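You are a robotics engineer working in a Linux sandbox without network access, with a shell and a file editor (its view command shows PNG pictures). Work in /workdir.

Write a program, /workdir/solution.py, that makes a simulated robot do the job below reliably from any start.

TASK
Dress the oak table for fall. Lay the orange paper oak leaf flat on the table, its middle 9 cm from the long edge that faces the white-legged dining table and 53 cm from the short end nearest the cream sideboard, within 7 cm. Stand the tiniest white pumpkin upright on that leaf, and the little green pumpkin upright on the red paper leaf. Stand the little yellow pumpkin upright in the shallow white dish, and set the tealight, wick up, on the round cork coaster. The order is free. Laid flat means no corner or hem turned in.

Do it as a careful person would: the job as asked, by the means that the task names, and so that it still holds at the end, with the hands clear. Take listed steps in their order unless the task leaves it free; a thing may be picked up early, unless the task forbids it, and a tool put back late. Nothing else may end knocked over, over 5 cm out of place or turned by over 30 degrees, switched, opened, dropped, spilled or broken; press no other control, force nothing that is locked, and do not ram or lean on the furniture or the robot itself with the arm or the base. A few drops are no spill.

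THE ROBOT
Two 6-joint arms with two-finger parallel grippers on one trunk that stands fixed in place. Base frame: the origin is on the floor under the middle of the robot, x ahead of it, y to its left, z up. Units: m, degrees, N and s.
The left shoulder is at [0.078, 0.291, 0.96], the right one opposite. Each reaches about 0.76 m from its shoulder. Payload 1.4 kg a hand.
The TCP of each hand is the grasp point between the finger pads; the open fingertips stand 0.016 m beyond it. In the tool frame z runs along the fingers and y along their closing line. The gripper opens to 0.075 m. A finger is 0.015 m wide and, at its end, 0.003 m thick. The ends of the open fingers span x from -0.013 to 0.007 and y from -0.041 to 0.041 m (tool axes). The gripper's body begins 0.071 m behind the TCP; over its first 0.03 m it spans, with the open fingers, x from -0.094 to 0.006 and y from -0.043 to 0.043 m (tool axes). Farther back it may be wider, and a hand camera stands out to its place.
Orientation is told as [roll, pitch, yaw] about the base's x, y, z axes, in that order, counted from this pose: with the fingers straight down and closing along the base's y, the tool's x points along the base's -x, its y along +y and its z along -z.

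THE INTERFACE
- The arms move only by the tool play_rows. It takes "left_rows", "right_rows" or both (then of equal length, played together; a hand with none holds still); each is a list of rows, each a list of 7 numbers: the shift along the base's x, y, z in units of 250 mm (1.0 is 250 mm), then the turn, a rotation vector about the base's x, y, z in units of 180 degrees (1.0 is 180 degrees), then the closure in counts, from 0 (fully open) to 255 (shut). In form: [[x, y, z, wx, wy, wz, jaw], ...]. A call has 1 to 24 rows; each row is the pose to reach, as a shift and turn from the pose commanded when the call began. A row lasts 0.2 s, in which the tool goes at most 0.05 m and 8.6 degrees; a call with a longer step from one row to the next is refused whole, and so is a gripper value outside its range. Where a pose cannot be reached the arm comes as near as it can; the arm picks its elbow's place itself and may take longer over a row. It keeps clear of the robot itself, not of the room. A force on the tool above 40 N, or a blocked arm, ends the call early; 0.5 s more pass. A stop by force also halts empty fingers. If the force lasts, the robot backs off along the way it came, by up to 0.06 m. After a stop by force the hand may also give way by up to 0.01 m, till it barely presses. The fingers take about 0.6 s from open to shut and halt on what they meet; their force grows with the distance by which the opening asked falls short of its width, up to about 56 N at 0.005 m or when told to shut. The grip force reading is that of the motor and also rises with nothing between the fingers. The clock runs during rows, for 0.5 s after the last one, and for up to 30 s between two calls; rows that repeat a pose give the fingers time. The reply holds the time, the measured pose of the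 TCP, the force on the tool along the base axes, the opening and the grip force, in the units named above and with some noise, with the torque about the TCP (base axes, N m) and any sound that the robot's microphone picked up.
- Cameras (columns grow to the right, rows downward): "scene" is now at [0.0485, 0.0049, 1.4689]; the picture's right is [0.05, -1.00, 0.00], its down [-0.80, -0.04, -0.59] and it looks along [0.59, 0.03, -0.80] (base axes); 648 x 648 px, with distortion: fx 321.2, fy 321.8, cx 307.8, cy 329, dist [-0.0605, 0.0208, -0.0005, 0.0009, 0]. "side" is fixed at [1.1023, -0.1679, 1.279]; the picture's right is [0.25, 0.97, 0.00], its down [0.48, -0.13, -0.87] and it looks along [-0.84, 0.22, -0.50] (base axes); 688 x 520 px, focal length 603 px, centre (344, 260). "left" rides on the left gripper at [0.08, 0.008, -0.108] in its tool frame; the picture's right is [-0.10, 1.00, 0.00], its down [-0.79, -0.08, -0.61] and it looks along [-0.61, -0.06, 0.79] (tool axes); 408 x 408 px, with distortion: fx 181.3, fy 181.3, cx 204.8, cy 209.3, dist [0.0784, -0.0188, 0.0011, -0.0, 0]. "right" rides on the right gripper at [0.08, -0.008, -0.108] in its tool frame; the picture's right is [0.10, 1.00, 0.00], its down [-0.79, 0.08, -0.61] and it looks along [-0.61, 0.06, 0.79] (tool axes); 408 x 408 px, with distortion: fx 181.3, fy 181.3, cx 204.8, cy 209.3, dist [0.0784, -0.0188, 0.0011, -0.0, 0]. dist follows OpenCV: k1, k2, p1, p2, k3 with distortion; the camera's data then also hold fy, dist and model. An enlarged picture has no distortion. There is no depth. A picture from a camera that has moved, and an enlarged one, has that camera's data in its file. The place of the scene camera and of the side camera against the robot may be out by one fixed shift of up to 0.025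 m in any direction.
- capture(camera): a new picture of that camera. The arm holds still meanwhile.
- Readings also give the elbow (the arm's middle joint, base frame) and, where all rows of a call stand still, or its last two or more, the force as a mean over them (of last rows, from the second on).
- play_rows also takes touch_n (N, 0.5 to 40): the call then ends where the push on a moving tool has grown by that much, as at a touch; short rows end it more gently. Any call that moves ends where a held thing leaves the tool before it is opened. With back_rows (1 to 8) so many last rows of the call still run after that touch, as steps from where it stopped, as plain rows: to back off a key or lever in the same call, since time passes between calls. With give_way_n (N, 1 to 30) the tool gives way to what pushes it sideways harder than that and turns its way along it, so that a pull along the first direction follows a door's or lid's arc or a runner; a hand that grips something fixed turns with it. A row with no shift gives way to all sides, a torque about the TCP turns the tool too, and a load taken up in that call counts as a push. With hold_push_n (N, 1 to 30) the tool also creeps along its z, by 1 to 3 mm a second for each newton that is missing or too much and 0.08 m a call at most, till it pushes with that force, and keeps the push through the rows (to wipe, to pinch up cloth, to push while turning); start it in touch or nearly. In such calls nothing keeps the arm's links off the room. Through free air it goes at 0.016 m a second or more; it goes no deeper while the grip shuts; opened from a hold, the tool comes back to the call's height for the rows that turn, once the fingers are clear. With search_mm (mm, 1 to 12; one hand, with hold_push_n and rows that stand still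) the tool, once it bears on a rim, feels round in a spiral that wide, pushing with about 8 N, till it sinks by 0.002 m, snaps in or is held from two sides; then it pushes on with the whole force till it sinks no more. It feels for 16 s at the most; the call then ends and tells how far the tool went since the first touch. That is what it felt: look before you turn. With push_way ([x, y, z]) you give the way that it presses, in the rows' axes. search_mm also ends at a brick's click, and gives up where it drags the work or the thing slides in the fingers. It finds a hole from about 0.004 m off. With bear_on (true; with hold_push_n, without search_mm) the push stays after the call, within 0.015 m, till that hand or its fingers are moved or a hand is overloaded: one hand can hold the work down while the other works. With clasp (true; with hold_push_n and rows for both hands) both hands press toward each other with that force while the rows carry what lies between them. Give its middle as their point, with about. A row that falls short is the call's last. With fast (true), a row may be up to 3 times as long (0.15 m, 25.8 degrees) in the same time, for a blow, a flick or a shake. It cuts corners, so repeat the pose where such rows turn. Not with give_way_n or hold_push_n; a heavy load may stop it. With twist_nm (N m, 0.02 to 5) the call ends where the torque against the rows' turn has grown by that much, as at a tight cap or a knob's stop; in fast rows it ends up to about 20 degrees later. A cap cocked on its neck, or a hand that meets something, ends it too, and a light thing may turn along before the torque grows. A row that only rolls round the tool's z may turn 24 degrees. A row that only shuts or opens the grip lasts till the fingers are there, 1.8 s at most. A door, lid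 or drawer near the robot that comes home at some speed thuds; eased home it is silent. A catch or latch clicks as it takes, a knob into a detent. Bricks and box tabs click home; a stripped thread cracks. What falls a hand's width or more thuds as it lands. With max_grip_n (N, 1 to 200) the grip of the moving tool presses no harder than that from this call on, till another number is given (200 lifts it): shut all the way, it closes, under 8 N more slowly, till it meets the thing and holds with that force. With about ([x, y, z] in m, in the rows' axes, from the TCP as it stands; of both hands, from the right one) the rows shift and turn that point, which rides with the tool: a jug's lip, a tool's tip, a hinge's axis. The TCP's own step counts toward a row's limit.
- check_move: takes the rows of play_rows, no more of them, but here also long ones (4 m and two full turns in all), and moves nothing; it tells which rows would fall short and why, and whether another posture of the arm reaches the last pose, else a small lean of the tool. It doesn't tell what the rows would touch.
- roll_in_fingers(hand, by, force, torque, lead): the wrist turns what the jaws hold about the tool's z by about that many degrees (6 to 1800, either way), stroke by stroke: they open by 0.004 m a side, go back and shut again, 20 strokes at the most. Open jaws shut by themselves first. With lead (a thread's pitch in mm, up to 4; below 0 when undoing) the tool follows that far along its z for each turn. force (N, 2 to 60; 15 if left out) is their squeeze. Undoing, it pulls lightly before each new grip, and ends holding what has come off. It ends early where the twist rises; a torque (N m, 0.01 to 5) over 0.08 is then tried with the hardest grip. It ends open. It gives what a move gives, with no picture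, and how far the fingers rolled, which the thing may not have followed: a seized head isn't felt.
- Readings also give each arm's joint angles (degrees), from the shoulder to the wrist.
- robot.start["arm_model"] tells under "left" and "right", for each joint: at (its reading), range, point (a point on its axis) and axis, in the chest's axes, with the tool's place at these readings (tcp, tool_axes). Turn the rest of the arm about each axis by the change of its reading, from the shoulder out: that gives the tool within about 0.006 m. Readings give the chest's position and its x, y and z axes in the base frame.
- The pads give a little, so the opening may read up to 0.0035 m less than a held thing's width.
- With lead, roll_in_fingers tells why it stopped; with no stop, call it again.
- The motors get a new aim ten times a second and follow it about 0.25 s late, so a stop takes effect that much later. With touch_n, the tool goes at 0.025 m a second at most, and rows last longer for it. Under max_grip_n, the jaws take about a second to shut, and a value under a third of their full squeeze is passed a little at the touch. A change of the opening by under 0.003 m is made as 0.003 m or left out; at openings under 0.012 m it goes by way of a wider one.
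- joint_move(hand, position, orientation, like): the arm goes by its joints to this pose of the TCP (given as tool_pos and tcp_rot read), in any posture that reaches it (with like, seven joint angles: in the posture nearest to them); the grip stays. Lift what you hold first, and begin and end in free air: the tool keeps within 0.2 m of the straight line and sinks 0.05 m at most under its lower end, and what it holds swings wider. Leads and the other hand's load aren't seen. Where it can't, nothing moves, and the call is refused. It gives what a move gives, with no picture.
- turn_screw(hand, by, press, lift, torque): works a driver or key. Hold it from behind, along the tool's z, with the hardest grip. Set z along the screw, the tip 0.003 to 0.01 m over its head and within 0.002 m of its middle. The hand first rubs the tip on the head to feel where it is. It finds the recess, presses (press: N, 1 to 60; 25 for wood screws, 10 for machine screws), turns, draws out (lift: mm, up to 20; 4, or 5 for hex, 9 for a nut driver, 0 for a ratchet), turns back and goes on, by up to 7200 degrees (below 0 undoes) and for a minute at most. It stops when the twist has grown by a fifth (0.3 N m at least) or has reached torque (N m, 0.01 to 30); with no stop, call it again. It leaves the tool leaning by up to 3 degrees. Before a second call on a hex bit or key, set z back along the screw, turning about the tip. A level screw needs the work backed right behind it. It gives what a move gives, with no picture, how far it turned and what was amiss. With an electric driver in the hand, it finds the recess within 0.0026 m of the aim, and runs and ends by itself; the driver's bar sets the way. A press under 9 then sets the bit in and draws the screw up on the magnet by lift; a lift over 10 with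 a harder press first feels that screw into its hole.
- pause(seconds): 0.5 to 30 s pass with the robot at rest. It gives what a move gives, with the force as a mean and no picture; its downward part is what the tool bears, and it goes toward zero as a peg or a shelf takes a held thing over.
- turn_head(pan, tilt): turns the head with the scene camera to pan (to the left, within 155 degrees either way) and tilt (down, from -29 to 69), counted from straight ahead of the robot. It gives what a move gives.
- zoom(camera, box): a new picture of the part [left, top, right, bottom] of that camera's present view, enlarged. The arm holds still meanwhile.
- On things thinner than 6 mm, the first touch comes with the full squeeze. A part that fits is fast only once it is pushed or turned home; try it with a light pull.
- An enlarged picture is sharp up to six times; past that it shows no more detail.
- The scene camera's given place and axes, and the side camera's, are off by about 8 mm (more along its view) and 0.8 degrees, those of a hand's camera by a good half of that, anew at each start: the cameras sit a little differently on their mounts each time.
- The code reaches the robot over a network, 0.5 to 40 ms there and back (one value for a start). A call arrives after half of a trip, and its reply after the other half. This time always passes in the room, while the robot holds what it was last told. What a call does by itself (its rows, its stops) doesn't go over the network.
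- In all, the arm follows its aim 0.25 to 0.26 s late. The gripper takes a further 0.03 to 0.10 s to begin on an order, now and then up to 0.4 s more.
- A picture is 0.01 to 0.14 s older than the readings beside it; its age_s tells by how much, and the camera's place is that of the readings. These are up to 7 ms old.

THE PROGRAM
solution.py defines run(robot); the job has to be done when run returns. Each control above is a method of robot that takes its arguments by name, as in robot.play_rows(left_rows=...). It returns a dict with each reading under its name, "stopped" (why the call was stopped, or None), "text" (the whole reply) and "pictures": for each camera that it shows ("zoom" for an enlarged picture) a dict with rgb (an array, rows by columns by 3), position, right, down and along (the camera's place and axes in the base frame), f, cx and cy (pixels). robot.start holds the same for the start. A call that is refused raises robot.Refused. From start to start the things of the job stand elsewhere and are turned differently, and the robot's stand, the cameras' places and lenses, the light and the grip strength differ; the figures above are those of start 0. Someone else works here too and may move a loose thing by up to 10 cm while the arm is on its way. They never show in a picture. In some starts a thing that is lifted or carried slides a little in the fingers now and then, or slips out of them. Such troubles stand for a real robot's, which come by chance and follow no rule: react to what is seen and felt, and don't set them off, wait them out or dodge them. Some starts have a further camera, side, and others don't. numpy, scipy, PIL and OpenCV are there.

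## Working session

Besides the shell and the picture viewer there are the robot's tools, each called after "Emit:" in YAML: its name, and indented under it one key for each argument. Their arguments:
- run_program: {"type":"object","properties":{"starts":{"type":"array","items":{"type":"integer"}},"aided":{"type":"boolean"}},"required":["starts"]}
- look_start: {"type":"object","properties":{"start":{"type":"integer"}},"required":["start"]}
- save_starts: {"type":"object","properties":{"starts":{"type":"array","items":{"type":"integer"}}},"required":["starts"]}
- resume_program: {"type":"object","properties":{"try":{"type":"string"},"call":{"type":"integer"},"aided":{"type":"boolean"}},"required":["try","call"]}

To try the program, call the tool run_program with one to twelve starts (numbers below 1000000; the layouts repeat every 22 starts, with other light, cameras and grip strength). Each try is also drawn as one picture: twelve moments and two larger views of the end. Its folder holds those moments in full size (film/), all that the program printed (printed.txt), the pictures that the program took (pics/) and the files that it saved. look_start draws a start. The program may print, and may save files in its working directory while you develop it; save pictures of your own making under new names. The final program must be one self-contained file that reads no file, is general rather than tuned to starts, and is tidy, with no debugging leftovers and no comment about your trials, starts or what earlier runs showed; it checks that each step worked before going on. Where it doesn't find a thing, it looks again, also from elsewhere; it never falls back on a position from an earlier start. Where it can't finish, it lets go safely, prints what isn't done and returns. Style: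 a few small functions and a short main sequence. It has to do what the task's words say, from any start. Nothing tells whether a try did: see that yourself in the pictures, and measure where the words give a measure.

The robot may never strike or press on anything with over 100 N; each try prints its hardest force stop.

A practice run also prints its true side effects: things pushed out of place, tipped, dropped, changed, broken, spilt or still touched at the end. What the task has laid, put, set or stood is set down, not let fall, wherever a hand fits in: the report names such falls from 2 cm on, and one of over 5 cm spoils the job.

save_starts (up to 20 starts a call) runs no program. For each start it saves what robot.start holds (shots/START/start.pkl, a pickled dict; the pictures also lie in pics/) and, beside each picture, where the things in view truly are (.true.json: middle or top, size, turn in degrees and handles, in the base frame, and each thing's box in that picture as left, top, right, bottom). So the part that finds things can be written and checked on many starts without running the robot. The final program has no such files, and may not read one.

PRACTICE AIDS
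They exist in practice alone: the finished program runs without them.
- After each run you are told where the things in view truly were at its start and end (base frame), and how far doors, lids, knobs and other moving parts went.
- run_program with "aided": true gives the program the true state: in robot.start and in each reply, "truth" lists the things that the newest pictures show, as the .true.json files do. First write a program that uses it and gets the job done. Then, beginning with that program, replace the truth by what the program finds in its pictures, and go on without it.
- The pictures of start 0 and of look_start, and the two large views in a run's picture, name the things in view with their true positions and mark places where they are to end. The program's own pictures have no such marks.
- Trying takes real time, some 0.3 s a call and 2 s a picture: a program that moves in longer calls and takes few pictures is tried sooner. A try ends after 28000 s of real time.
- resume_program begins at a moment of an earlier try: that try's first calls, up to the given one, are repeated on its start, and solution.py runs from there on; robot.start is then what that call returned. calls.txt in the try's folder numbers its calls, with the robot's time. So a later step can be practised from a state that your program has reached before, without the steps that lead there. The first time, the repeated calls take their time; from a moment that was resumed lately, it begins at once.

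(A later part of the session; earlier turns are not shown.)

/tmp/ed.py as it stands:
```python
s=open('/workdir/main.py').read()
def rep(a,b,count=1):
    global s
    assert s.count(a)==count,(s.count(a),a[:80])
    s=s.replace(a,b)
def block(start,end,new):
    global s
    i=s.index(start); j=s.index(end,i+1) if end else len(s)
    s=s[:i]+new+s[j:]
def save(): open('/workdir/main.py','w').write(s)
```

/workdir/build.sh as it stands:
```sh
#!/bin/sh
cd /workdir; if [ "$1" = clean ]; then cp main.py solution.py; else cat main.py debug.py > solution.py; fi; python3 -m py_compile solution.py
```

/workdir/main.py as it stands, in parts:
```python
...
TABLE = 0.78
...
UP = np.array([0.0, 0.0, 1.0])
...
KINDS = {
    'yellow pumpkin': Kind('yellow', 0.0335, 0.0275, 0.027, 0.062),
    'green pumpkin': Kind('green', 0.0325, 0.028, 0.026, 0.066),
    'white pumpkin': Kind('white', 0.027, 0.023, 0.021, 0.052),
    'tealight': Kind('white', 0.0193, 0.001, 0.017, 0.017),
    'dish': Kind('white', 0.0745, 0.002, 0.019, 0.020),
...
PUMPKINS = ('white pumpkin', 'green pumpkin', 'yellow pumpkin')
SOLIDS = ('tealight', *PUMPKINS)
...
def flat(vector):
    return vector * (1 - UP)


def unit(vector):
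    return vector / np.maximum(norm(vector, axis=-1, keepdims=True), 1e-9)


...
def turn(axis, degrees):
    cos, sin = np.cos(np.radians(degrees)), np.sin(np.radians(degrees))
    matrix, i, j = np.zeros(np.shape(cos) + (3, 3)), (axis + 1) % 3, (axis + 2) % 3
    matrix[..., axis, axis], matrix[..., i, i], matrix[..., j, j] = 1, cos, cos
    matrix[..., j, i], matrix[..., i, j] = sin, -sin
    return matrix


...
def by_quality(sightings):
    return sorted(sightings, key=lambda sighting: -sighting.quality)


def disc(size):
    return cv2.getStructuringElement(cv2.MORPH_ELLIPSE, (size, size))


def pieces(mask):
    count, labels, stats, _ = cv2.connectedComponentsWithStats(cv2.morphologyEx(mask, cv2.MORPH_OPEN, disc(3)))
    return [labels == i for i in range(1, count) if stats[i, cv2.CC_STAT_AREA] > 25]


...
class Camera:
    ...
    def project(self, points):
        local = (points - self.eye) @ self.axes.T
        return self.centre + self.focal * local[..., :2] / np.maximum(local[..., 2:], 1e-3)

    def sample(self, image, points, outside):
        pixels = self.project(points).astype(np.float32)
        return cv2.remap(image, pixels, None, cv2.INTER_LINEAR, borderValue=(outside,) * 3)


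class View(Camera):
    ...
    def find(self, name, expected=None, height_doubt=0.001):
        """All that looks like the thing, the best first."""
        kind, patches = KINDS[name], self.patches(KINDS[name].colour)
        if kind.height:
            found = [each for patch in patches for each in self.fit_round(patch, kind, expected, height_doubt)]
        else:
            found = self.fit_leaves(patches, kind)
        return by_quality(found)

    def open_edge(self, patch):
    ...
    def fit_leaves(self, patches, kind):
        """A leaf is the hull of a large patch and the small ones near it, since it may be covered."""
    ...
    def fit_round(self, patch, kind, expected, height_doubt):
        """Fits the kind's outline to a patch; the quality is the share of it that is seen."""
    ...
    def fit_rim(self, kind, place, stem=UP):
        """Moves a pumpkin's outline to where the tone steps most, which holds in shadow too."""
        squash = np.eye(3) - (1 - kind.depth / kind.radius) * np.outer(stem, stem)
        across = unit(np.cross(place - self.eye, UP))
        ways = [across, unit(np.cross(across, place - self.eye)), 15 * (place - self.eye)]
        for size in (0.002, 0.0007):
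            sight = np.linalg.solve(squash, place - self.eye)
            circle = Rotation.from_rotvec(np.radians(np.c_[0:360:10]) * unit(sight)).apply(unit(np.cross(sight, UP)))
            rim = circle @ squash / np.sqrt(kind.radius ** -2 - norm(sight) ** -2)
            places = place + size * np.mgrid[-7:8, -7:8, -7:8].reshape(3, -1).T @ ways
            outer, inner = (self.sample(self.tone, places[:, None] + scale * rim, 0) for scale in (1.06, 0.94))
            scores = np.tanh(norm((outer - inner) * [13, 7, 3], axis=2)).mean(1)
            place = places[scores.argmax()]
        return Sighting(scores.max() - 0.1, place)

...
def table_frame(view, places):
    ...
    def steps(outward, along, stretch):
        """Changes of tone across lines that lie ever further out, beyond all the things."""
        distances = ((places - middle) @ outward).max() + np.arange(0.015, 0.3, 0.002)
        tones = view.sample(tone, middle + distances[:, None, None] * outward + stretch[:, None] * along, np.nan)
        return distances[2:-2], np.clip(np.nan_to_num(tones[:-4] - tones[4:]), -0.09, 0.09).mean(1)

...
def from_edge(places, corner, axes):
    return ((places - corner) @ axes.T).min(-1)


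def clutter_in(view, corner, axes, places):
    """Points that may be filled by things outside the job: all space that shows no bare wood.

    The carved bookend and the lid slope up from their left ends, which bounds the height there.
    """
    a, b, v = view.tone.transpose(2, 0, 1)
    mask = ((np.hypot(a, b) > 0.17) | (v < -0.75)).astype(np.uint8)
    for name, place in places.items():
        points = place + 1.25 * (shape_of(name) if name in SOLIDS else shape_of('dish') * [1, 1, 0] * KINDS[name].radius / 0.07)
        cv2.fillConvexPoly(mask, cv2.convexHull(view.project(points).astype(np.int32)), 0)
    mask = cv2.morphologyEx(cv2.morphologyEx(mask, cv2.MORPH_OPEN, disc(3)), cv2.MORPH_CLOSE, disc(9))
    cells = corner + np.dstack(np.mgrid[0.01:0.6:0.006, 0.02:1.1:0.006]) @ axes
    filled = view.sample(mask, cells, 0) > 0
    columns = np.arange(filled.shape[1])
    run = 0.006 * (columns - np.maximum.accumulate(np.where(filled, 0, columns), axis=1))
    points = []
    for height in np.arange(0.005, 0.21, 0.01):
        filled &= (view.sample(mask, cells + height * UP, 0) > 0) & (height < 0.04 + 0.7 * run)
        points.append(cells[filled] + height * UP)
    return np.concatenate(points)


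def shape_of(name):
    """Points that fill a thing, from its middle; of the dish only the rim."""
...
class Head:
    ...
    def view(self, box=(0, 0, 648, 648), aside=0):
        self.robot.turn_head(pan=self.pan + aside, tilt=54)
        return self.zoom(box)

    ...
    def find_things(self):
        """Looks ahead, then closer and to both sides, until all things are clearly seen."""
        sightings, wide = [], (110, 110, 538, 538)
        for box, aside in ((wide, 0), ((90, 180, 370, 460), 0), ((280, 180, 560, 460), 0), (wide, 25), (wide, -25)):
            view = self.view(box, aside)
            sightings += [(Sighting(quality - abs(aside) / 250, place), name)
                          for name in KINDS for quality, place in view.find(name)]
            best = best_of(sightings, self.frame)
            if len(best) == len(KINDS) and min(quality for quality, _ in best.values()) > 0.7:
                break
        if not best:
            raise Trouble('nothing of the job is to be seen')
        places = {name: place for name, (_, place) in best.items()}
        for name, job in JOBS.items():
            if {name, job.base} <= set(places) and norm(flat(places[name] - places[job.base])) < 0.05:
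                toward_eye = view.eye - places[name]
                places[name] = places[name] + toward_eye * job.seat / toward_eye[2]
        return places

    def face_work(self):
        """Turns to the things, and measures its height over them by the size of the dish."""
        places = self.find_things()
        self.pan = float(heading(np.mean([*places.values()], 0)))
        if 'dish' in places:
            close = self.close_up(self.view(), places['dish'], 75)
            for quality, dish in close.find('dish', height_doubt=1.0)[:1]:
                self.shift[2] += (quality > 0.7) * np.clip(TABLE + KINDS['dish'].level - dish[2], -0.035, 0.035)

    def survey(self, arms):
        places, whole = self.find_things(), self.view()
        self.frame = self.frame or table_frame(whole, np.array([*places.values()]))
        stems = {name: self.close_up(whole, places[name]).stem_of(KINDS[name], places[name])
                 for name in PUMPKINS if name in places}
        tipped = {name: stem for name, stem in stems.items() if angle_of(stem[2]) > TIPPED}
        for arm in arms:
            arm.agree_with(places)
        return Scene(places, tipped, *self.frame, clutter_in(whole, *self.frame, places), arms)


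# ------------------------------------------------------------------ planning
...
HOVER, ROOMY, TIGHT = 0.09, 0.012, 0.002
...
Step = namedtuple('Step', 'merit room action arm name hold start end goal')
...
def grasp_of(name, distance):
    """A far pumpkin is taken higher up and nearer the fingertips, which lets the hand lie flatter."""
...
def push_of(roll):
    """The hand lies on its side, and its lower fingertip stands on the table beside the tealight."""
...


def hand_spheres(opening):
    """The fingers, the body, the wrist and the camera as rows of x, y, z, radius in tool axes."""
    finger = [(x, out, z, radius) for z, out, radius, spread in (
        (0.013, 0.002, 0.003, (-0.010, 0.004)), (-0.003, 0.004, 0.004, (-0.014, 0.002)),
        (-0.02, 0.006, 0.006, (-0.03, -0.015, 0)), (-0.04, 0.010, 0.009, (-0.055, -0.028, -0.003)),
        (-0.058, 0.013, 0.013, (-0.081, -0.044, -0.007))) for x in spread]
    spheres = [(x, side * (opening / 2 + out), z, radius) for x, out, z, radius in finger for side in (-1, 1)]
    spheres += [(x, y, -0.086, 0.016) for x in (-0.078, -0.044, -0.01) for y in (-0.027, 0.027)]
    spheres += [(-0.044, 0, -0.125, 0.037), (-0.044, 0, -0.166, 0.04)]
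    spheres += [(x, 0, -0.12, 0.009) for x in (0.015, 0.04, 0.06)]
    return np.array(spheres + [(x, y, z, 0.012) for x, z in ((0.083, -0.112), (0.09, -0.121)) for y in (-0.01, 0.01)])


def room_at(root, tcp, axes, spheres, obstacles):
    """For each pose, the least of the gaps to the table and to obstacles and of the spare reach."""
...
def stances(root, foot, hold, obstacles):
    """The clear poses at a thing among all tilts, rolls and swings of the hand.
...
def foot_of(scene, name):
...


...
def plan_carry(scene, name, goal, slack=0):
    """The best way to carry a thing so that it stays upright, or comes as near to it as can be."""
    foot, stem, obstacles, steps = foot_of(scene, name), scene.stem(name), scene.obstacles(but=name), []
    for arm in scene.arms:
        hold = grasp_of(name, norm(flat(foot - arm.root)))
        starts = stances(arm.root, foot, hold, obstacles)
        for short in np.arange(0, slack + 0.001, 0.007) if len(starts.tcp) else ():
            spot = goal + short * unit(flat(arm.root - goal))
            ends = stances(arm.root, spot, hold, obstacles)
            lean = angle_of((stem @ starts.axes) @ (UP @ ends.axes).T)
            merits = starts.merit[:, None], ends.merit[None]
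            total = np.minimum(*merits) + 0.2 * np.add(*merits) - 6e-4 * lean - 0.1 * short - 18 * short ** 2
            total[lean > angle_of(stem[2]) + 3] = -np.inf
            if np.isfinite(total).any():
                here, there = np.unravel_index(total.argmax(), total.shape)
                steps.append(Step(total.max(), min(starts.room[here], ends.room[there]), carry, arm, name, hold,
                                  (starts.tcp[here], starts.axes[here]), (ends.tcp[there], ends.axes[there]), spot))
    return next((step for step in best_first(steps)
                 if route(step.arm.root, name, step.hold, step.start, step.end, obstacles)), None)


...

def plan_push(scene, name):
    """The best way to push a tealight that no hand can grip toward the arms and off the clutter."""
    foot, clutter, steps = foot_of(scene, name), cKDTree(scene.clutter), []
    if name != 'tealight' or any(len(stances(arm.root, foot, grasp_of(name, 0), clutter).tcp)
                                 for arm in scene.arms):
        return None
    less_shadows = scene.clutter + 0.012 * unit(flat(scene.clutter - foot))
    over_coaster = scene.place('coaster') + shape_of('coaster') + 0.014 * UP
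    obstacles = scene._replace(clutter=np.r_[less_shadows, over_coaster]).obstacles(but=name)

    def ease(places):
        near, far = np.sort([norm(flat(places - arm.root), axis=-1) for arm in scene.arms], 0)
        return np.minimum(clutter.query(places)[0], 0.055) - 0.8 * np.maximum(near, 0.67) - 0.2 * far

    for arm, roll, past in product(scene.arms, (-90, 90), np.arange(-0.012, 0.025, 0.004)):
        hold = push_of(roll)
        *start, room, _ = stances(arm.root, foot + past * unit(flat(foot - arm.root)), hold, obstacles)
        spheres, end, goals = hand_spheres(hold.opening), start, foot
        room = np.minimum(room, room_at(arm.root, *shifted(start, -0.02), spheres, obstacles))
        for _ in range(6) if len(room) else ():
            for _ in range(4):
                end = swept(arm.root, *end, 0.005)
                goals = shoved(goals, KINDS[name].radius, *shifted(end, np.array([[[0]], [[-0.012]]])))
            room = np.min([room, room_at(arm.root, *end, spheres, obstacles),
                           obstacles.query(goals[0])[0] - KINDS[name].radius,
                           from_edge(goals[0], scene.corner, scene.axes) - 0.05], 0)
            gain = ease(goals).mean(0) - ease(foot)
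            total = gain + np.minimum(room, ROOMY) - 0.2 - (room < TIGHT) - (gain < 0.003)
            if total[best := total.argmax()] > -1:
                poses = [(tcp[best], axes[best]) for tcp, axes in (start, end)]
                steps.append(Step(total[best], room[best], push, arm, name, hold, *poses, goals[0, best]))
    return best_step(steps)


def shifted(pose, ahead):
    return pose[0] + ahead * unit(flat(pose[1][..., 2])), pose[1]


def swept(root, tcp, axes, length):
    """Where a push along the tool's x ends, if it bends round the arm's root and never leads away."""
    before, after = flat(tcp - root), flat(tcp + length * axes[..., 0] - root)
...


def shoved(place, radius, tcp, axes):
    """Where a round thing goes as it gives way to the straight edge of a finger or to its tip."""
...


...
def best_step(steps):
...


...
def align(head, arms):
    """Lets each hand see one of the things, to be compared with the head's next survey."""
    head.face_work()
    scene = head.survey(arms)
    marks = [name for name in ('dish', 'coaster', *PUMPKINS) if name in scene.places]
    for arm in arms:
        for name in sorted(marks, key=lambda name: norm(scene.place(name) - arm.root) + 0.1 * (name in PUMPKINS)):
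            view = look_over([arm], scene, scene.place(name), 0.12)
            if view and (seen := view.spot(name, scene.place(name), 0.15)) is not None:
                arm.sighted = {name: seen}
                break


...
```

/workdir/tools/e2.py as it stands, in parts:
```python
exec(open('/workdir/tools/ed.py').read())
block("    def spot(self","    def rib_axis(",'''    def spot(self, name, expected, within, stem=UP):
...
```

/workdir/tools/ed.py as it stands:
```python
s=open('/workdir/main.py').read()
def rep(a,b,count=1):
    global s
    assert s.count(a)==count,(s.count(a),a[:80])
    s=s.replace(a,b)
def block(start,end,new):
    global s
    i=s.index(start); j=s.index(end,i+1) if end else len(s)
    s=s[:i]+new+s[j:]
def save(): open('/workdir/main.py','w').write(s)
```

```bash
cd /workdir; python3 - <<'E'
exec(open('/workdir/tools/ed.py').read())
rep("""    count, labels, stats, _ = cv2.connectedComponentsWithStats(cv2.morphologyEx(mask, cv2.MORPH_OPEN, disc(3)))
""","""    opened = cv2.morphologyEx(mask, cv2.MORPH_OPEN, disc(3))
    count, labels, stats, _ = cv2.connectedComponentsWithStats(opened)
""")
rep("""        if kind.height:
            found = [each for patch in patches for each in self.fit_round(patch, kind, expected, height_doubt)]
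        else:
            found = self.fit_leaves(patches, kind)
        return by_quality(found)
""","""        if not kind.height:
            return by_quality(self.fit_leaves(patches, kind))
        return by_quality(sighting for patch in patches
                          for sighting in self.fit_round(patch, kind, expected, height_doubt))
""")
rep("""            circle = Rotation.from_rotvec(np.radians(np.c_[0:360:10]) * unit(sight)).apply(unit(np.cross(sight, UP)))
""","""            turns = Rotation.from_rotvec(np.radians(np.c_[0:360:10]) * unit(sight))
            circle = turns.apply(unit(np.cross(sight, UP)))
""")
rep("""            outer, inner = (self.sample(self.tone, places[:, None] + scale * rim, 0) for scale in (1.06, 0.94))
""","""            outer, inner = (self.sample(self.tone, places[:, None] + part * rim, 0) for part in (1.06, 0.94))
""")
rep("""        tones = view.sample(tone, middle + distances[:, None, None] * outward + stretch[:, None] * along, np.nan)
""","""        lines = middle + distances[:, None, None] * outward + stretch[:, None] * along
        tones = view.sample(tone, lines, np.nan)
""")
rep("""        points = place + 1.25 * (shape_of(name) if name in SOLIDS else shape_of('dish') * [1, 1, 0] * KINDS[name].radius / 0.07)
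        cv2.fillConvexPoly(mask, cv2.convexHull(view.project(points).astype(np.int32)), 0)
""","""        ring = 1.06 * KINDS[name].radius * turn(2, np.arange(0, 360, 10))[..., 0]
        pixels = view.project(place + 1.25 * (shape_of(name) if name in SOLIDS else ring))
        cv2.fillConvexPoly(mask, cv2.convexHull(pixels.astype(np.int32)), 0)
""")
rep("""        sightings, wide = [], (110, 110, 538, 538)
        for box, aside in ((wide, 0), ((90, 180, 370, 460), 0), ((280, 180, 560, 460), 0), (wide, 25), (wide, -25)):
""","""        sightings, wide, left, right = [], (110, 110, 538, 538), (90, 180, 370, 460), (280, 180, 560, 460)
        for box, aside in ((wide, 0), (left, 0), (right, 0), (wide, 25), (wide, -25)):
""")
rep("""                self.shift[2] += (quality > 0.7) * np.clip(TABLE + KINDS['dish'].level - dish[2], -0.035, 0.035)
""","""                if quality > 0.7:
                    self.shift[2] = np.clip(TABLE + KINDS['dish'].level - dish[2], -0.035, 0.035)
""")
rep("""    return np.array(spheres + [(x, y, z, 0.012) for x, z in ((0.083, -0.112), (0.09, -0.121)) for y in (-0.01, 0.01)])
""","""    spheres += [(x, y, z, 0.012) for x, z in ((0.083, -0.112), (0.09, -0.121)) for y in (-0.01, 0.01)]
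    return np.array(spheres)
""")
rep("""                steps.append(Step(total.max(), min(starts.room[here], ends.room[there]), carry, arm, name, hold,
                                  (starts.tcp[here], starts.axes[here]), (ends.tcp[there], ends.axes[there]), spot))
""","""                poses = (starts.tcp[here], starts.axes[here]), (ends.tcp[there], ends.axes[there])
                room = min(starts.room[here], ends.room[there])
                steps.append(Step(total.max(), room, carry, arm, name, hold, *poses, spot))
""")
rep("""    marks = [name for name in ('dish', 'coaster', *PUMPKINS) if name in scene.places]
    for arm in arms:
        for name in sorted(marks, key=lambda name: norm(scene.place(name) - arm.root) + 0.1 * (name in PUMPKINS)):
""","""    for arm in arms:
        marks = {name: norm(place - arm.root) + 0.1 * (name in PUMPKINS)
                 for name, place in scene.places.items() if name in ('dish', 'coaster', *PUMPKINS)}
        for name in sorted(marks, key=marks.get):
""")
block("def plan_push(scene, name):","def shifted(pose, ahead):",'''def plan_push(scene, name):
    """The best way to push a tealight that no hand can grip toward the arms and off the clutter."""
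    foot, clutter, steps = foot_of(scene, name), cKDTree(scene.clutter), []
    if name != 'tealight' or any(len(stances(arm.root, foot, grasp_of(name, 0), clutter).tcp)
                                 for arm in scene.arms):
        return None
    less_shadows = scene.clutter + 0.012 * unit(flat(scene.clutter - foot))
    over_coaster = scene.place('coaster') + shape_of('coaster') + 0.014 * UP
    obstacles = scene._replace(clutter=np.r_[less_shadows, over_coaster]).obstacles(but=name)

    def ease(places):
        near, far = np.sort([norm(flat(places - arm.root), axis=-1) for arm in scene.arms], 0)
        return np.minimum(clutter.query(places)[0], 0.055) - 0.8 * np.maximum(near, 0.67) - 0.2 * far

    for arm, roll, past in product(scene.arms, (-90, 90), np.arange(-0.012, 0.025, 0.004)):
        hold = push_of(roll)
        start = stances(arm.root, foot + past * unit(flat(foot - arm.root)), hold, obstacles)
        for end, goals, room in sweeps(arm.root, start, hold, foot, obstacles) if len(start.tcp) else ():
            room = np.minimum(room, from_edge(goals[0], scene.corner, scene.axes) - 0.05)
            gain = ease(goals).mean(0) - ease(foot)
            total = gain + np.minimum(room, ROOMY) - 0.2 - (room < TIGHT) - (gain < 0.003)
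            if total[best := total.argmax()] > -1:
                poses = (start.tcp[best], start.axes[best]), (end[0][best], end[1][best])
                steps.append(Step(total[best], room[best], push, arm, name, hold, *poses, goals[0, best]))
    return best_step(steps)


def sweeps(root, start, hold, foot, obstacles):
    """For ever longer pushes from some stances: the hand's end, the tealight's and the least room.

    The tealight's end is given twice: as planned, and if the finger falls a little short.
    """
    spheres, radius = hand_spheres(hold.opening), KINDS['tealight'].radius
    end, goals = (start.tcp, start.axes), foot
    room = np.minimum(start.room, room_at(root, *shifted(end, -0.02), spheres, obstacles))
    for _ in range(6):
        for _ in range(4):
            end = swept(root, *end, 0.005)
            goals = shoved(goals, radius, *shifted(end, np.reshape([0, -0.012], (2, 1, 1))))
        room = np.min([room, room_at(root, *end, spheres, obstacles), obstacles.query(goals[0])[0] - radius], 0)
        yield end, goals, room


''')
rep("""        room = np.min([room, room_at(root, *end, spheres, obstacles), obstacles.query(goals[0])[0] - radius], 0)
""","""        beside = obstacles.query(goals[0])[0] - radius
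        room = np.min([room, room_at(root, *end, spheres, obstacles), beside], 0)
""")
save()
E
awk 'length>110{print FILENAME":"FNR": "length}' main.py; python3 -m pyflakes main.py 2>/dev/null; cd tools; export OMP_NUM_THREADS=1; timeout 500 python3 off5.py r 0 42 | cut -c1-200
```

```text
0 b4 0.784,0.709 0s OK   gripr
2 b4 0.845,0.740 35s LEFT g o w y
3 b4 0.790,0.734 41s LEFT g o w y
4 b4 0.882,0.740 33s LEFT g o w y
7 b4 0.860,0.728 53s LEFT [r r3 t56 ro90 y3 L12 ->0.778,0.727] [r r13 t68 ro90 y11 L4 ->0.750,0.722] [r r8 t70 ro90 y15 L2 ->0.740,0.719] g o w y
9 b4 0.845,0.713 4s OK   [r r6 t54 ro90 y7 L12 ->0.757,0.704] gripr
13 b4 0.899,0.728 10s OK   [r r5 t64 ro90 y11 L12 ->0.809,0.711] [r r6 t70 ro90 y19 L12 ->0.707,0.679] gripr
14 b4 0.806,0.711 33s LEFT g o w y
17 b4 0.777,0.734 53s LEFT [r r12 t70 ro90 y7 L4 ->0.751,0.731] [r r8 t72 ro90 y11 L2 ->0.740,0.729] [r r3 t72 ro90 y15 L2 ->0.728,0.726] g o w y
19 b4 0.790,0.732 48s LEFT [r r9 t62 ro90 y7 L2 ->0.779,0.731] g o w y
21 b4 0.822,0.725 9s OK   [r r4 t54 ro90 y3 L12 ->0.738,0.724] [r r2 t68 ro90 y15 L4 ->0.709,0.717] gripl
23 b4 0.778,0.713 5s OK   [r r3 t58 ro90 y15 L8 ->0.713,0.697] gripr
24 b4 0.810,0.715 37s LEFT g o w y
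25 b4 0.808,0.710 0s OK   gripr
28 b4 0.824,0.720 4s OK   [r r5 t60 ro90 y11 L10 ->0.747,0.706] gripr
30 b4 0.797,0.710 0s OK   gripr
34 b4 0.931,0.733 9s OK   [r r5 t62 ro90 y7 L12 ->0.848,0.724] [r r7 t68 ro90 y15 L12 ->0.751,0.699] gripr
35 b4 0.785,0.709 0s OK   gripr
38 b4 0.758,0.709 0s OK   gripr
40 b4 0.782,0.715 64s LEFT [r r11 t56 ro90 y7 L2 ->0.772,0.714] [r r4 t68 ro90 y15 L2 ->0.762,0.712] g o w y
```

```bash
cd /workdir; cp main.py /tmp/main_new.py; sed -i "s/shape_of('coaster') + 0.014 \* UP/shape_of('coaster') + 0.0 * UP/" main.py; cd tools; export OMP_NUM_THREADS=1; timeout 560 python3 off5.py r 0 42 | cut -c1-170; cp /tmp/main_new.py ../main.py
```

```text
0 b4 0.784,0.709 0s OK   gripr
2 b4 0.845,0.740 37s LEFT g o w y
3 b4 0.790,0.734 45s LEFT g o w y
4 b4 0.882,0.740 34s LEFT g o w y
7 b4 0.860,0.728 19s OK   [r r3 t56 ro90 y3 L12 ->0.778,0.727] [r r7 t58 ro90 y-10 L12 ->0.711,0.749] [r r2 t66 ro90 y-6 L6 ->0.675,0.756] g gripl
9 b4 0.845,0.713 4s OK   [r r6 t54 ro90 y7 L12 ->0.757,0.704] gripr
13 b4 0.899,0.728 11s OK   [r r5 t64 ro90 y11 L12 ->0.809,0.711] [r r8 t70 ro90 y19 L12 ->0.707,0.679] gripr
14 b4 0.806,0.711 32s LEFT g o w y
17 b4 0.777,0.734 6s OK   [r r5 t60 ro90 y-6 L12 ->0.703,0.748] gripl
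19 b4 0.790,0.732 48s LEFT [r r6 t70 ro90 y11 L2 ->0.779,0.730] g o w y
21 b4 0.822,0.725 22s OK   [r r4 t54 ro90 y3 L12 ->0.738,0.724] g [l r3 t64 ro-90 y-7 L12 ->0.728,0.631] gripr
23 b4 0.778,0.713 5s OK   [r r3 t58 ro90 y15 L8 ->0.713,0.697] gripr
24 b4 0.810,0.715 37s LEFT g o w y
25 b4 0.808,0.710 0s OK   gripr
28 b4 0.824,0.720 5s OK   [r r5 t60 ro90 y11 L10 ->0.747,0.706] gripr
30 b4 0.797,0.710 0s OK   gripr
34 b4 0.931,0.733 10s OK   [r r5 t62 ro90 y7 L12 ->0.848,0.724] [r r7 t68 ro90 y15 L12 ->0.751,0.699] gripr
35 b4 0.785,0.709 0s OK   gripr
38 b4 0.758,0.709 0s OK   gripr
40 b4 0.782,0.715 55s LEFT [r r8 t66 ro90 y11 L2 ->0.773,0.714] g o w y
```

```bash
cd /workdir; sed -i "s/shape_of('coaster') + 0.014 \* UP/shape_of('coaster') + 0.008 * UP/" main.py; cd tools; export OMP_NUM_THREADS=1; timeout 400 python3 off5.py r 0 42 | grep -v "0s OK   gripr" | cut -c1-130; python3 off5.py 10 | cut -c1-200
```

```text
2 b4 0.845,0.740 44s LEFT g o w y
3 b4 0.790,0.734 53s LEFT g o w y
4 b4 0.882,0.740 40s LEFT g o w y
7 b4 0.860,0.728 67s LEFT [r r3 t56 ro90 y3 L12 ->0.778,0.727] [r r13 t68 ro90 y11 L4 ->0.750,0.722] [r r5 t72 ro90 y15 L2 ->0.740
9 b4 0.845,0.713 5s OK   [r r6 t54 ro90 y7 L12 ->0.757,0.704] gripr
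13 b4 0.899,0.728 13s OK   [r r5 t64 ro90 y11 L12 ->0.809,0.711] [r r7 t70 ro90 y19 L12 ->0.707,0.679] gripr
14 b4 0.806,0.711 40s LEFT g o w y
17 b4 0.777,0.734 70s LEFT [r r12 t70 ro90 y7 L4 ->0.751,0.731] [r r6 t72 ro90 y11 L2 ->0.740,0.729] [r r2 t52 ro90 y-14 L4 ->0.72
19 b4 0.790,0.732 58s LEFT [r r7 t68 ro90 y11 L2 ->0.779,0.730] g o w y
21 b4 0.822,0.725 81s LEFT [r r4 t54 ro90 y3 L12 ->0.738,0.724] [r r13 t66 ro90 y11 L2 ->0.726,0.722] [r r4 t68 ro90 y15 L2 ->0.71
23 b4 0.778,0.713 7s OK   [r r3 t58 ro90 y15 L8 ->0.713,0.697] gripr
24 b4 0.810,0.715 47s LEFT g o w y
28 b4 0.824,0.720 5s OK   [r r5 t60 ro90 y11 L10 ->0.747,0.706] gripr
34 b4 0.931,0.733 11s OK   [r r5 t62 ro90 y7 L12 ->0.848,0.724] [r r7 t68 ro90 y15 L12 ->0.751,0.699] gripr
40 b4 0.782,0.715 61s LEFT [r r10 t56 ro90 y7 L2 ->0.772,0.714] g o w y
-1 b-5 0.779,0.770 42s LEFT [r r2 t74 ro90 y-6 L6 ->0.746,0.778] g o w y
-1 b0 0.779,0.770 43s LEFT [r r2 t72 ro90 y-10 L6 ->0.750,0.782] g o w y
-1 b5 0.779,0.770 49s LEFT [r r2 t70 ro90 y-10 L6 ->0.753,0.784] [l r2 t58 ro-90 y2 L12 ->0.767,0.783] [r r3 t72 ro90 y-6 L4 ->0.768,0.791] g o w y
-1 b10 0.779,0.770 57s LEFT [r r2 t70 ro90 y-10 L6 ->0.754,0.784] [l r2 t60 ro-90 y-3 L12 ->0.766,0.783] [r r2 t72 ro90 y-2 L6 ->0.768,0.788] [r r3 t72 ro90 y-6 L4 ->0.770,0.791] g o w y
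```

```bash
cd /workdir; python3 - <<'E'
exec(open('/workdir/tools/ed.py').read())
rep("""    over_coaster = scene.place('coaster') + shape_of('coaster') + 0.008 * UP
    obstacles = scene._replace(clutter=np.r_[less_shadows, over_coaster]).obstacles(but=name)
""","""    obstacles = scene._replace(clutter=less_shadows).obstacles(but=name)
    coaster = cKDTree(scene.place('coaster') + shape_of('coaster'))
""")
rep("""        for end, goals, room in sweeps(arm.root, start, hold, foot, obstacles) if len(start.tcp) else ():
""","""        for end, goals, room in sweeps(arm.root, start, hold, foot, obstacles, coaster):
""")
block("def sweeps(","def shifted(",'''def sweeps(root, start, hold, foot, obstacles, coaster):
    """For ever longer pushes from some stances: the hand's end, the tealight's and the least room.

    The tealight's end is given twice: as planned, and if the finger falls a little short.
    The flat coaster bars only the front of the hand, which would shove it.
    """
    spheres, radius = hand_spheres(hold.opening), KINDS['tealight'].radius
    end, goals, front = (start.tcp, start.axes), foot, spheres[spheres[:, 0] > -0.02]
    room = np.minimum(start.room, room_at(root, *shifted(end, -0.02), spheres, obstacles))
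    for _ in range(6 if len(room) else 0):
        for _ in range(4):
            end = swept(root, *end, 0.005)
            goals = shoved(goals, radius, *shifted(end, np.reshape([0, -0.012], (2, 1, 1))))
        for parts, things in ((spheres, obstacles), (front, coaster)):
            room = np.min([room, room_at(root, *end, parts, things), things.query(goals[0])[0] - radius], 0)
        yield end, goals, room


''')
save()
E
cd tools; export OMP_NUM_THREADS=1;  python3 off5.py 10 | cut -c1-260; timeout 400 python3 off5.py r 0 42 | grep -v "0s OK   gripr" | cut -c1-130
```

```text
-1 b-5 0.779,0.770 36s OK   [r r2 t74 ro90 y-6 L6 ->0.746,0.778] g o w [l r4 t74 ro-90 y-2 L12 ->0.745,0.693] gripr
-1 b0 0.779,0.770 37s OK   [r r2 t72 ro90 y-10 L6 ->0.750,0.782] g o w [l r5 t74 ro-90 y-2 L12 ->0.749,0.697] gripr
-1 b5 0.779,0.770 40s OK   [r r2 t70 ro90 y-10 L6 ->0.753,0.784] g o w [l r5 t74 ro-90 y-2 L12 ->0.752,0.699] gripr
-1 b10 0.779,0.770 45s OK   [r r2 t70 ro90 y-10 L6 ->0.754,0.784] g o w [l r4 t74 ro-90 y-7 L12 ->0.744,0.693] gripr
2 b4 0.845,0.740 42s LEFT g o w y
3 b4 0.790,0.734 51s LEFT g o w y
4 b4 0.882,0.740 37s LEFT g o w y
7 b4 0.860,0.728 23s OK   [r r3 t56 ro90 y3 L12 ->0.778,0.727] [r r7 t58 ro90 y-10 L12 ->0.711,0.749] [r r3 t66 ro90 y2 L6 ->0.669
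9 b4 0.845,0.713 5s OK   [r r6 t54 ro90 y7 L12 ->0.757,0.704] gripr
13 b4 0.899,0.728 11s OK   [r r5 t64 ro90 y11 L12 ->0.809,0.711] [r r8 t70 ro90 y19 L12 ->0.707,0.679] gripr
14 b4 0.806,0.711 37s LEFT g o w y
17 b4 0.777,0.734 6s OK   [r r5 t60 ro90 y-6 L12 ->0.703,0.748] gripl
19 b4 0.790,0.732 62s LEFT [r r6 t70 ro90 y11 L2 ->0.779,0.730] g o w y
21 b4 0.822,0.725 27s OK   [r r4 t54 ro90 y3 L12 ->0.738,0.724] g [l r9 t60 ro-90 y2 L8 ->0.742,0.671] gripr
23 b4 0.778,0.713 7s OK   [r r3 t58 ro90 y15 L8 ->0.713,0.697] gripr
24 b4 0.810,0.715 40s LEFT g o w y
28 b4 0.824,0.720 6s OK   [r r5 t60 ro90 y11 L10 ->0.747,0.706] gripr
34 b4 0.931,0.733 9s OK   [r r5 t62 ro90 y7 L12 ->0.848,0.724] [r r7 t68 ro90 y15 L12 ->0.751,0.699] gripr
40 b4 0.782,0.715 9s OK   [r r3 t68 ro-90 y-19 L10 ->0.829,0.689] gripr
```

```bash
cd /workdir; ./build.sh
```

```text
(no output)
```

Emit:
run_program:
  starts: [10,32,54]
  aided: true

```text
start 10: the program ran to its end; ended at 418 s after 235 calls; force stops 0; side effects: none; picture: runs/043_start10/film.png
truly, at the start (base frame, m): paper oak leaf middle [0.759, -0.229, 0.78], its own corners [[0.849, -0.201, 0.78], [0.698, -0.197, 0.78], [0.715, -0.276, 0.78], [0.819, -0.256, 0.78]], 100% lying open; table edge near the pumpkin candle top [0.629, -0.106, 0.78], turned -135.0 degrees; tiny white pumpkin middle [0.606, -0.025, 0.806], turned 36.0 degrees; tealight middle [0.774, -0.011, 0.788], turned -38.0 degrees; coaster top [0.679, 0.184, 0.786], turned -135.0 degrees; little green pumpkin middle [0.563, 0.16, 0.813], turned 131.0 degrees; red paper leaf middle [0.477, 0.322, 0.78], its own corners [[0.529, 0.402, 0.78], [0.411, 0.305, 0.78], [0.476, 0.257, 0.78], [0.541, 0.338, 0.78]], 100% lying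 open; little yellow pumpkin middle [0.335, 0.238, 0.811], turned 122.0 degrees; candle dish top [0.431, 0.106, 0.786], turned -135.0 degrees; white candle dish middle [0.431, 0.106, 0.79], turned -135.0 degrees; coaster middle [0.679, 0.184, 0.783], turned -135.0 degrees
truly, at the end (base frame, m): paper oak leaf middle [0.656, -0.121, 0.78], its own corners [[0.746, -0.093, 0.78], [0.595, -0.089, 0.78], [0.612, -0.167, 0.78], [0.716, -0.148, 0.78]], 100% lying open; table edge near the pumpkin candle top [0.629, -0.106, 0.78], turned -135.0 degrees; tiny white pumpkin middle [0.657, -0.118, 0.806], turned 26.0 degrees; tealight middle [0.777, 0.025, 0.788], turned -43.0 degrees; coaster top [0.679, 0.184, 0.786], turned -135.0 degrees; little green pumpkin middle [0.478, 0.323, 0.813], turned 137.0 degrees; red paper leaf middle [0.477, 0.322, 0.78], its own corners [[0.53, 0.401, 0.78], [0.41, 0.306, 0.78], [0.474, 0.258, 0.78], [0.541, 0.337, 0.78]], 100% lying open; little yellow pumpkin middle [0.431, 0.105, 0.817], turned 177.0 degrees; candle dish top [0.431, 0.106, 0.786], turned -135.0 degrees
truly, parts that move: lighter gas slider slides from 0 (shut) to 12 (open) mm: 0 at the start, 0 to 0 on the way, 0 at the end
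Trouble: the tealight is not where it was thought to be
Not in place: tealight.

start 32: the program ran to its end; ended at 778 s after 406 calls; force stops 0; side effects: coaster was pushed out of place; picture: runs/043_start32/film.png
truly, at the start (base frame, m): paper oak leaf middle [0.759, -0.229, 0.78], its own corners [[0.849, -0.201, 0.78], [0.698, -0.197, 0.78], [0.715, -0.276, 0.78], [0.819, -0.256, 0.78]], 100% lying open; table edge near the pumpkin candle top [0.629, -0.106, 0.78], turned -135.0 degrees; tiny white pumpkin middle [0.606, -0.025, 0.806], turned 36.0 degrees; tealight middle [0.774, -0.011, 0.788], turned -38.0 degrees; coaster top [0.679, 0.184, 0.786], turned -135.0 degrees; little green pumpkin middle [0.563, 0.16, 0.813], turned 131.0 degrees; red paper leaf middle [0.477, 0.322, 0.78], its own corners [[0.529, 0.402, 0.78], [0.411, 0.305, 0.78], [0.476, 0.257, 0.78], [0.541, 0.338, 0.78]], 100% lying open; little yellow pumpkin middle [0.335, 0.238, 0.811], turned 122.0 degrees; candle dish top [0.431, 0.106, 0.786], turned -135.0 degrees; white candle dish middle [0.431, 0.106, 0.79], turned -135.0 degrees; coaster middle [0.679, 0.184, 0.783], turned -135.0 degrees
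truly, at the end (base frame, m): paper oak leaf middle [0.66, -0.117, 0.78], its own corners [[0.749, -0.084, 0.78], [0.598, -0.088, 0.78], [0.618, -0.166, 0.78], [0.721, -0.141, 0.78]], 100% lying open; table edge near the pumpkin candle top [0.629, -0.106, 0.78], turned -135.0 degrees; tiny white pumpkin middle [0.66, -0.115, 0.806], turned 19.0 degrees; tealight middle [0.779, 0.029, 0.788], turned -33.0 degrees; coaster top [0.686, 0.132, 0.786], turned -141.0 degrees; little green pumpkin middle [0.485, 0.321, 0.813], turned 140.0 degrees; red paper leaf middle [0.477, 0.322, 0.78], its own corners [[0.529, 0.402, 0.78], [0.411, 0.305, 0.78], [0.475, 0.257, 0.78], [0.541, 0.338, 0.78]], 100% lying open; little yellow pumpkin middle [0.432, 0.104, 0.817], turned 168.0 degrees; candle dish top [0.431, 0.106, 0.786], turned -135.0 degrees
truly, parts that move: lighter gas slider slides from 0 (shut) to 12 (open) mm: 0 at the start, 0 to 0 on the way, 0 at the end
Trouble: the tealight is not where it was thought to be
Trouble: the tealight is not where it was thought to be
Not in place: tealight.

start 54: the program ran to its end; ended at 494 s after 265 calls; force stops 0; side effects: none; picture: runs/043_start54/film.png
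truly, at the start (base frame, m): paper oak leaf middle [0.759, -0.229, 0.78], its own corners [[0.85, -0.201, 0.78], [0.698, -0.197, 0.78], [0.715, -0.276, 0.78], [0.819, -0.256, 0.78]], 100% lying open; table edge near the pumpkin candle top [0.629, -0.106, 0.78], turned -135.0 degrees; tiny white pumpkin middle [0.606, -0.025, 0.806], turned 36.0 degrees; tealight middle [0.774, -0.01, 0.788], turned -38.0 degrees; coaster top [0.679, 0.184, 0.786], turned -135.0 degrees; little green pumpkin middle [0.563, 0.16, 0.813], turned 131.0 degrees; red paper leaf middle [0.477, 0.322, 0.78], its own corners [[0.529, 0.402, 0.78], [0.411, 0.305, 0.78], [0.475, 0.258, 0.78], [0.541, 0.338, 0.78]], 100% lying open; little yellow pumpkin middle [0.335, 0.238, 0.811], turned 122.0 degrees; candle dish top [0.431, 0.106, 0.786], turned -135.0 degrees; white candle dish middle [0.431, 0.106, 0.79], turned -135.0 degrees; coaster middle [0.679, 0.184, 0.783], turned -135.0 degrees
truly, at the end (base frame, m): paper oak leaf middle [0.656, -0.117, 0.78], its own corners [[0.746, -0.086, 0.78], [0.594, -0.087, 0.78], [0.613, -0.165, 0.78], [0.717, -0.142, 0.78]], 100% lying open; table edge near the pumpkin candle top [0.629, -0.106, 0.78], turned -135.0 degrees; tiny white pumpkin middle [0.658, -0.109, 0.806], turned 27.0 degrees; tealight middle [0.776, 0.022, 0.788], turned -34.0 degrees; coaster top [0.684, 0.14, 0.786], turned -140.0 degrees; little green pumpkin middle [0.483, 0.32, 0.813], turned 141.0 degrees; red paper leaf middle [0.478, 0.322, 0.78], its own corners [[0.529, 0.402, 0.78], [0.411, 0.305, 0.78], [0.476, 0.258, 0.78], [0.541, 0.338, 0.78]], 100% lying open; little yellow pumpkin middle [0.427, 0.104, 0.817], turned 169.0 degrees; candle dish top [0.431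, 0.106, 0.786], turned -135.0 degrees
Trouble: the tealight is not where it was thought to be
Trouble: the tealight is not where it was thought to be
Not in place: tealight.
```

```bash
cd /workdir; for s in 10 32 54; do echo == $s; grep -E "survey|STEP push|spot tealight|PRINT" runs/043_start$s/log.txt | sed -E "s/(yel|gre|whi|dis|coa|oak|red)\[[^]]*\] ?//g; s/MISSING.*'tilts'//; s/MISSING.*tea \(array//; s/array//g" | cut -c1-200; done
```

```text
== 10
[32 33s] survey shift 4.0 [0. 0. 0.] [0. 0. 0.] coa tea[ -6. -15.] ([774., -11., 788.]), [np.float64(0.779), np.float64(0.77)]) tipped {}
[51 76s] survey shift 4.0 [ -2. -19.   2.] [ -1. -22. -20.] tea[ -6. -16.] ([774., -11., 788.]), [np.float64(0.779), np.float64(0.77)]) tipped {}
[51 76s] STEP push tealight right room 2 tilt 72 roll 90 swing -6 from [774.2 -57.2 806.3] to [744.9  44.8 780.2]
[56 93s]   spot tealight (([-0.7, -0.3, -0.8]), 'dz -0.6', 'vs true', ([ -7., -16.]))
[59 94s]   spot tealight (([-2.8, -1. , -1. ]), 'dz -0.8', 'vs true', ([ -9., -17.]))
[73 126s] survey shift 4.0 [ -2. -19.   2.] [  2. -20. -18.] tea[ -7. -16.] ([777.,  25., 788.]), [np.float64(0.768), np.float64(0.787)]) tipped {}
[105 178s] survey shift 4.0 [ -9. -15.   5.] [  2. -20. -18.] tea[ -7. -16.] ([777.,  25., 788.]), [np.float64(0.768), np.float64(0.787)]) tipped {}
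[105 178s] STEP push tealight right room 3 tilt 72 roll 90 swing -6 from [766.2 -26.4 805.8] to [765.8  40.5 779.7]
[110 195s]   spot tealight (([4.1, 0.5, 2. ]), 'dz 1.7', 'vs true', ([ -3., -16.]))
[113 197s]   spot tealight (([-2.5, -0.9, -0.5]), 'dz -0.8', 'vs true', ([-10., -17.]))
[128 228s] survey shift 4.0 [ -9. -15.   5.] [  1. -20. -19.] tea[ -7. -16.] ([777.,  25., 788.]), [np.float64(0.768), np.float64(0.787)]) tipped {}
[154 274s] survey shift 4.0 [ -9. -15.   5.] [  1. -20. -19.] tea[ -7. -16.] ([777.,  25., 788.]), [np.float64(0.768), np.float64(0.787)]) tipped {}
[186 324s] survey shift 4.0 [ -9. -15.   5.] [ -1. -20. -14.] tea[ -7. -16.] ([777.,  25., 788.]), [np.float64(0.768), np.float64(0.787)]) tipped {}
[218 383s] survey shift 4.0 [ -5. -20.   1.] [ -1. -20. -14.] tea[ -7. -16.] ([777.,  25., 788.]), [np.float64(0.768), np.float64(0.787)]) tipped {}
[218 383s] STEP push tealight left room 2 tilt 74 roll -90 swing -2 from [771.5  42.8 805.4] to [719.5 -95.4 779.7]
[223 401s]   spot tealight (([  7.6,  -3.8, -15.5]), 'dz -15.9', 'vs true', ([  0., -20.]))
PRINT Trouble: the tealight is not where it was thought to be
[235 417s] survey shift 4.0 [-13. -16.  17.] [ -1. -20. -14.] tea[ -7. -16.] ([777.,  25., 788.]), [np.float64(0.768), np.float64(0.787)]) tipped {}
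PRINT Not in place: tealight.
== 32
[32 34s] survey shift 5.0 [0. 0. 0.] [0. 0. 0.] coa tea[ -6. -22.] ([774., -11., 788.]), [np.float64(0.779), np.float64(0.77)]) tipped {}
[51 78s] survey shift 5.0 [  3. -31.   1.] [ -2. -29. -18.] tea[ -7. -23.] ([774., -11., 788.]), [np.float64(0.779), np.float64(0.77)]) tipped {}
[51 78s] STEP push tealight right room 3 tilt 72 roll 90 swing -10 from [774.9 -62.5 806.3] to [754.8  20.  780.2]
[56 95s]   spot tealight (([-0.6, -0.3,  0.6]), 'dz 0.8', 'vs true', ([ -7., -23.]))
[59 97s]   spot tealight (([-1.4, -3.6, -1.1]), 'dz -0.9', 'vs true', ([ -8., -26.]))
[73 128s] survey shift 5.0 [  3. -31.   1.] [ -0. -25. -17.] tea[ -7. -23.] ([769.,  35., 788.]), [np.float64(0.757), np.float64(0.784)]) tipped {}
[105 182s] survey shift 5.0 [ -6. -25.   6.] [ -0. -25. -17.] tea[ -7. -23.] ([769.,  35., 788.]), [np.float64(0.757), np.float64(0.784)]) tipped {}
[130 234s] survey shift 5.0 [ -6. -25.   6.] [ -0. -25. -17.] tea[ -7. -23.] ([769.,  35., 788.]), [np.float64(0.757), np.float64(0.784)]) tipped {}
[162 288s] survey shift 5.0 [ -6. -25.   6.] [ -1. -30. -13.] tea[ -6. -23.] ([769.,  35., 788.]), [np.float64(0.757), np.float64(0.784)]) tipped {}
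[162 288s] STEP push tealight left room 3 tilt 72 roll -90 swing 2 from [773.8  41.8 805.5] to [721.  -94.7 779.5]
[167 308s]   spot tealight (([ 4.1, -0.5, -9.8]), 'dz -10.3', 'vs true', ([ -2., -23.]))
[170 310s]   spot tealight (([ 3.7, -2.3,  1.7]), 'dz 1.2', 'vs true', ([ -3., -25.]))
PRINT Trouble: the tealight is not where it was thought to be
[182 328s] survey shift 5.0 [-14. -22.  14.] [ -1. -30. -13.] tea[ -7. -23.] ([769.,  35., 788.]), [np.float64(0.757), np.float64(0.784)]) tipped {}
[182 328s] STEP push tealight left room 5 tilt 72 roll -90 swing 2 from [762.   45.9 805.7] to [723.2 -96.6 779.6]
[187 346s]   spot tealight (([-3.9,  1.2, -1.2]), 'dz -1.6', 'vs true', ([-11., -22.]))
[190 348s]   spot tealight (([ 1.8, -3. ,  0.4]), 'dz -0.0', 'vs true', ([ -5., -26.]))
[206 383s] survey shift 5.0 [-12. -21.  15.] [ -1. -30. -13.] tea[ -6. -23.] ([774.,  21., 788.]), [np.float64(0.767), np.float64(0.783)]) tipped {}
[238 442s] survey shift 5.0 [ -2. -32.   0.] [ -1. -30. -13.] tea[ -6. -23.] ([774.,  21., 788.]), [np.float64(0.767), np.float64(0.783)]) tipped {}
[238 442s] STEP push tealight left room 5 tilt 68 roll -90 swing -2 from [768.1  32.9 806.3] to [ 718.6 -106.7  779.6]
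[243 461s]   spot tealight (([  6.2,  -7.7, -15. ]), 'dz -15.4', 'vs true', ([  0., -30.]))
PRINT Trouble: the tealight is not where it was thought to be
[255 477s] survey shift 5.0 [ -9. -25.  15.] [ -1. -30. -13.] tea[ -6. -23.] ([774.,  21., 788.]), [np.float64(0.767), np.float64(0.783)]) tipped {}
[287 552s] survey shift 5.0 [ -9. -25.  15.] [ -3. -25. -14.] tea[ -6. -23.] ([774.,  21., 788.]), [np.float64(0.767), np.float64(0.783)]) tipped {}
[319 602s] survey shift 5.0 [ -9. -25.  15.] [ -1. -29. -14.] tea[ -6. -23.] ([774.,  21., 788.]), [np.float64(0.767), np.float64(0.783)]) tipped {}
[351 676s] survey shift 5.0 [ -9. -25.  15.] [ -2. -23. -14.] tea[ -6. -23.] ([774.,  21., 788.]), [np.float64(0.767), np.float64(0.783)]) tipped {}
[351 676s] STEP push tealight right room 4 tilt 72 roll 90 swing -10 from [765.2 -35.2 805.7] to [761.2  30.9 779.6]
[356 693s]   spot tealight (([0.3, 4.7, 5.5]), 'dz 5.1', 'vs true', ([ -6., -18.]))
[359 695s]   spot tealight (([-2.7,  0.3, -0.7]), 'dz -1.1', 'vs true', ([ -9., -22.]))
[374 726s] survey shift 5.0 [ -9. -25.  15.] [  1. -28. -19.] tea[ -7. -23.] ([779.,  29., 788.]), [np.float64(0.768), np.float64(0.791)]) tipped {}
[406 777s] survey shift 5.0 [ -9. -25.  15.] [ -2. -28. -14.] tea[ -7. -23.] ([779.,  29., 788.]), [np.float64(0.768), np.float64(0.791)]) tipped {}
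PRINT Not in place: tealight.
== 54
[34 36s] survey shift 19.0 [0. 0. 0.] [0. 0. 0.] coa tea[21. -1.] ([774., -10., 788.]), [np.float64(0.778), np.float64(0.771)]) tipped {}
[59 99s] survey shift 19.0 [30. -2.  2.] [ 22. -13. -16.] tea[21. -1.] ([774., -10., 788.]), [np.float64(0.778), np.float64(0.771)]) tipped {}
[59 99s] STEP push tealight right room 3 tilt 74 roll 90 swing -6 from [796.6 -42.8 805.6] to [778.1  41.6 779.9]
[64 115s]   spot tealight (([-3.2, -8.3,  3.2]), 'dz 3.1', 'vs true', ([17., -9.]))
[67 117s]   spot tealight (([-1.7, -2.2, -0.8]), 'dz -0.9', 'vs true', ([19., -3.]))
[82 150s] survey shift 19.0 [30. -2.  2.] [ 27.  -3. -19.] tea[20.  0.] ([772.,  34., 788.]), [np.float64(0.76), np.float64(0.786)]) tipped {}
[114 203s] survey shift 19.0 [22.  1.  6.] [ 27.  -3. -19.] tea[20.  0.] ([772.,  34., 788.]), [np.float64(0.76), np.float64(0.786)]) tipped {}
[140 253s] survey shift 19.0 [22.  1.  6.] [ 27.  -3. -19.] tea[20.  0.] ([772.,  34., 788.]), [np.float64(0.76), np.float64(0.786)]) tipped {}
[172 308s] survey shift 19.0 [22.  1.  6.] [ 26. -10. -14.] tea[20.  0.] ([772.,  34., 788.]), [np.float64(0.76), np.float64(0.786)]) tipped {}
[172 308s] STEP push tealight left room 6 tilt 72 roll -90 swing -2 from [794.4  67.8 805.7] to [742.  -70.1 779.7]
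[177 325s]   spot tealight (([ 5.8,  0.6, -9.6]), 'dz -9.9', 'vs true', ([26.,  1.]))
[180 328s]   spot tealight (([ 3.5, -2.5,  1.9]), 'dz 1.5', 'vs true', ([24., -2.]))
PRINT Trouble: the tealight is not where it was thought to be
[192 346s] survey shift 19.0 [13.  4. 13.] [ 26. -10. -14.] tea[20.  1.] ([772.,  34., 788.]), [np.float64(0.76), np.float64(0.786)]) tipped {}
[192 346s] STEP push tealight left room 3 tilt 74 roll -90 swing 2 from [791.1  68.5 805.3] to [757.  -74.3 779.6]
[197 363s]   spot tealight (([-3. ,  2.4, -1.6]), 'dz -2.1', 'vs true', ([17.,  3.]))
[200 365s]   spot tealight (([ 3.3, -0.8,  1.1]), 'dz 0.6', 'vs true', ([23., -0.]))
[216 401s] survey shift 19.0 [12.  2. 14.] [ 26. -10. -14.] tea[20.  1.] ([776.,  22., 788.]), [np.float64(0.768), np.float64(0.785)]) tipped {}
[248 458s] survey shift 19.0 [27. -4.  1.] [ 26. -10. -14.] tea[20.  1.] ([776.,  22., 788.]), [np.float64(0.768), np.float64(0.785)]) tipped {}
[248 458s] STEP push tealight left room 4 tilt 68 roll -90 swing -2 from [796.7  57.5 806.5] to [746.5 -81.9 779.8]
[253 476s]   spot tealight (([  9.6,  -3.6, -12.5]), 'dz -12.7', 'vs true', ([30., -3.]))
PRINT Trouble: the tealight is not where it was thought to be
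[265 493s] survey shift 19.0 [17. -0. 14.] [ 26. -10. -14.] tea[20.  1.] ([776.,  22., 788.]), [np.float64(0.768), np.float64(0.785)]) tipped {}
PRINT Not in place: tealight.
```

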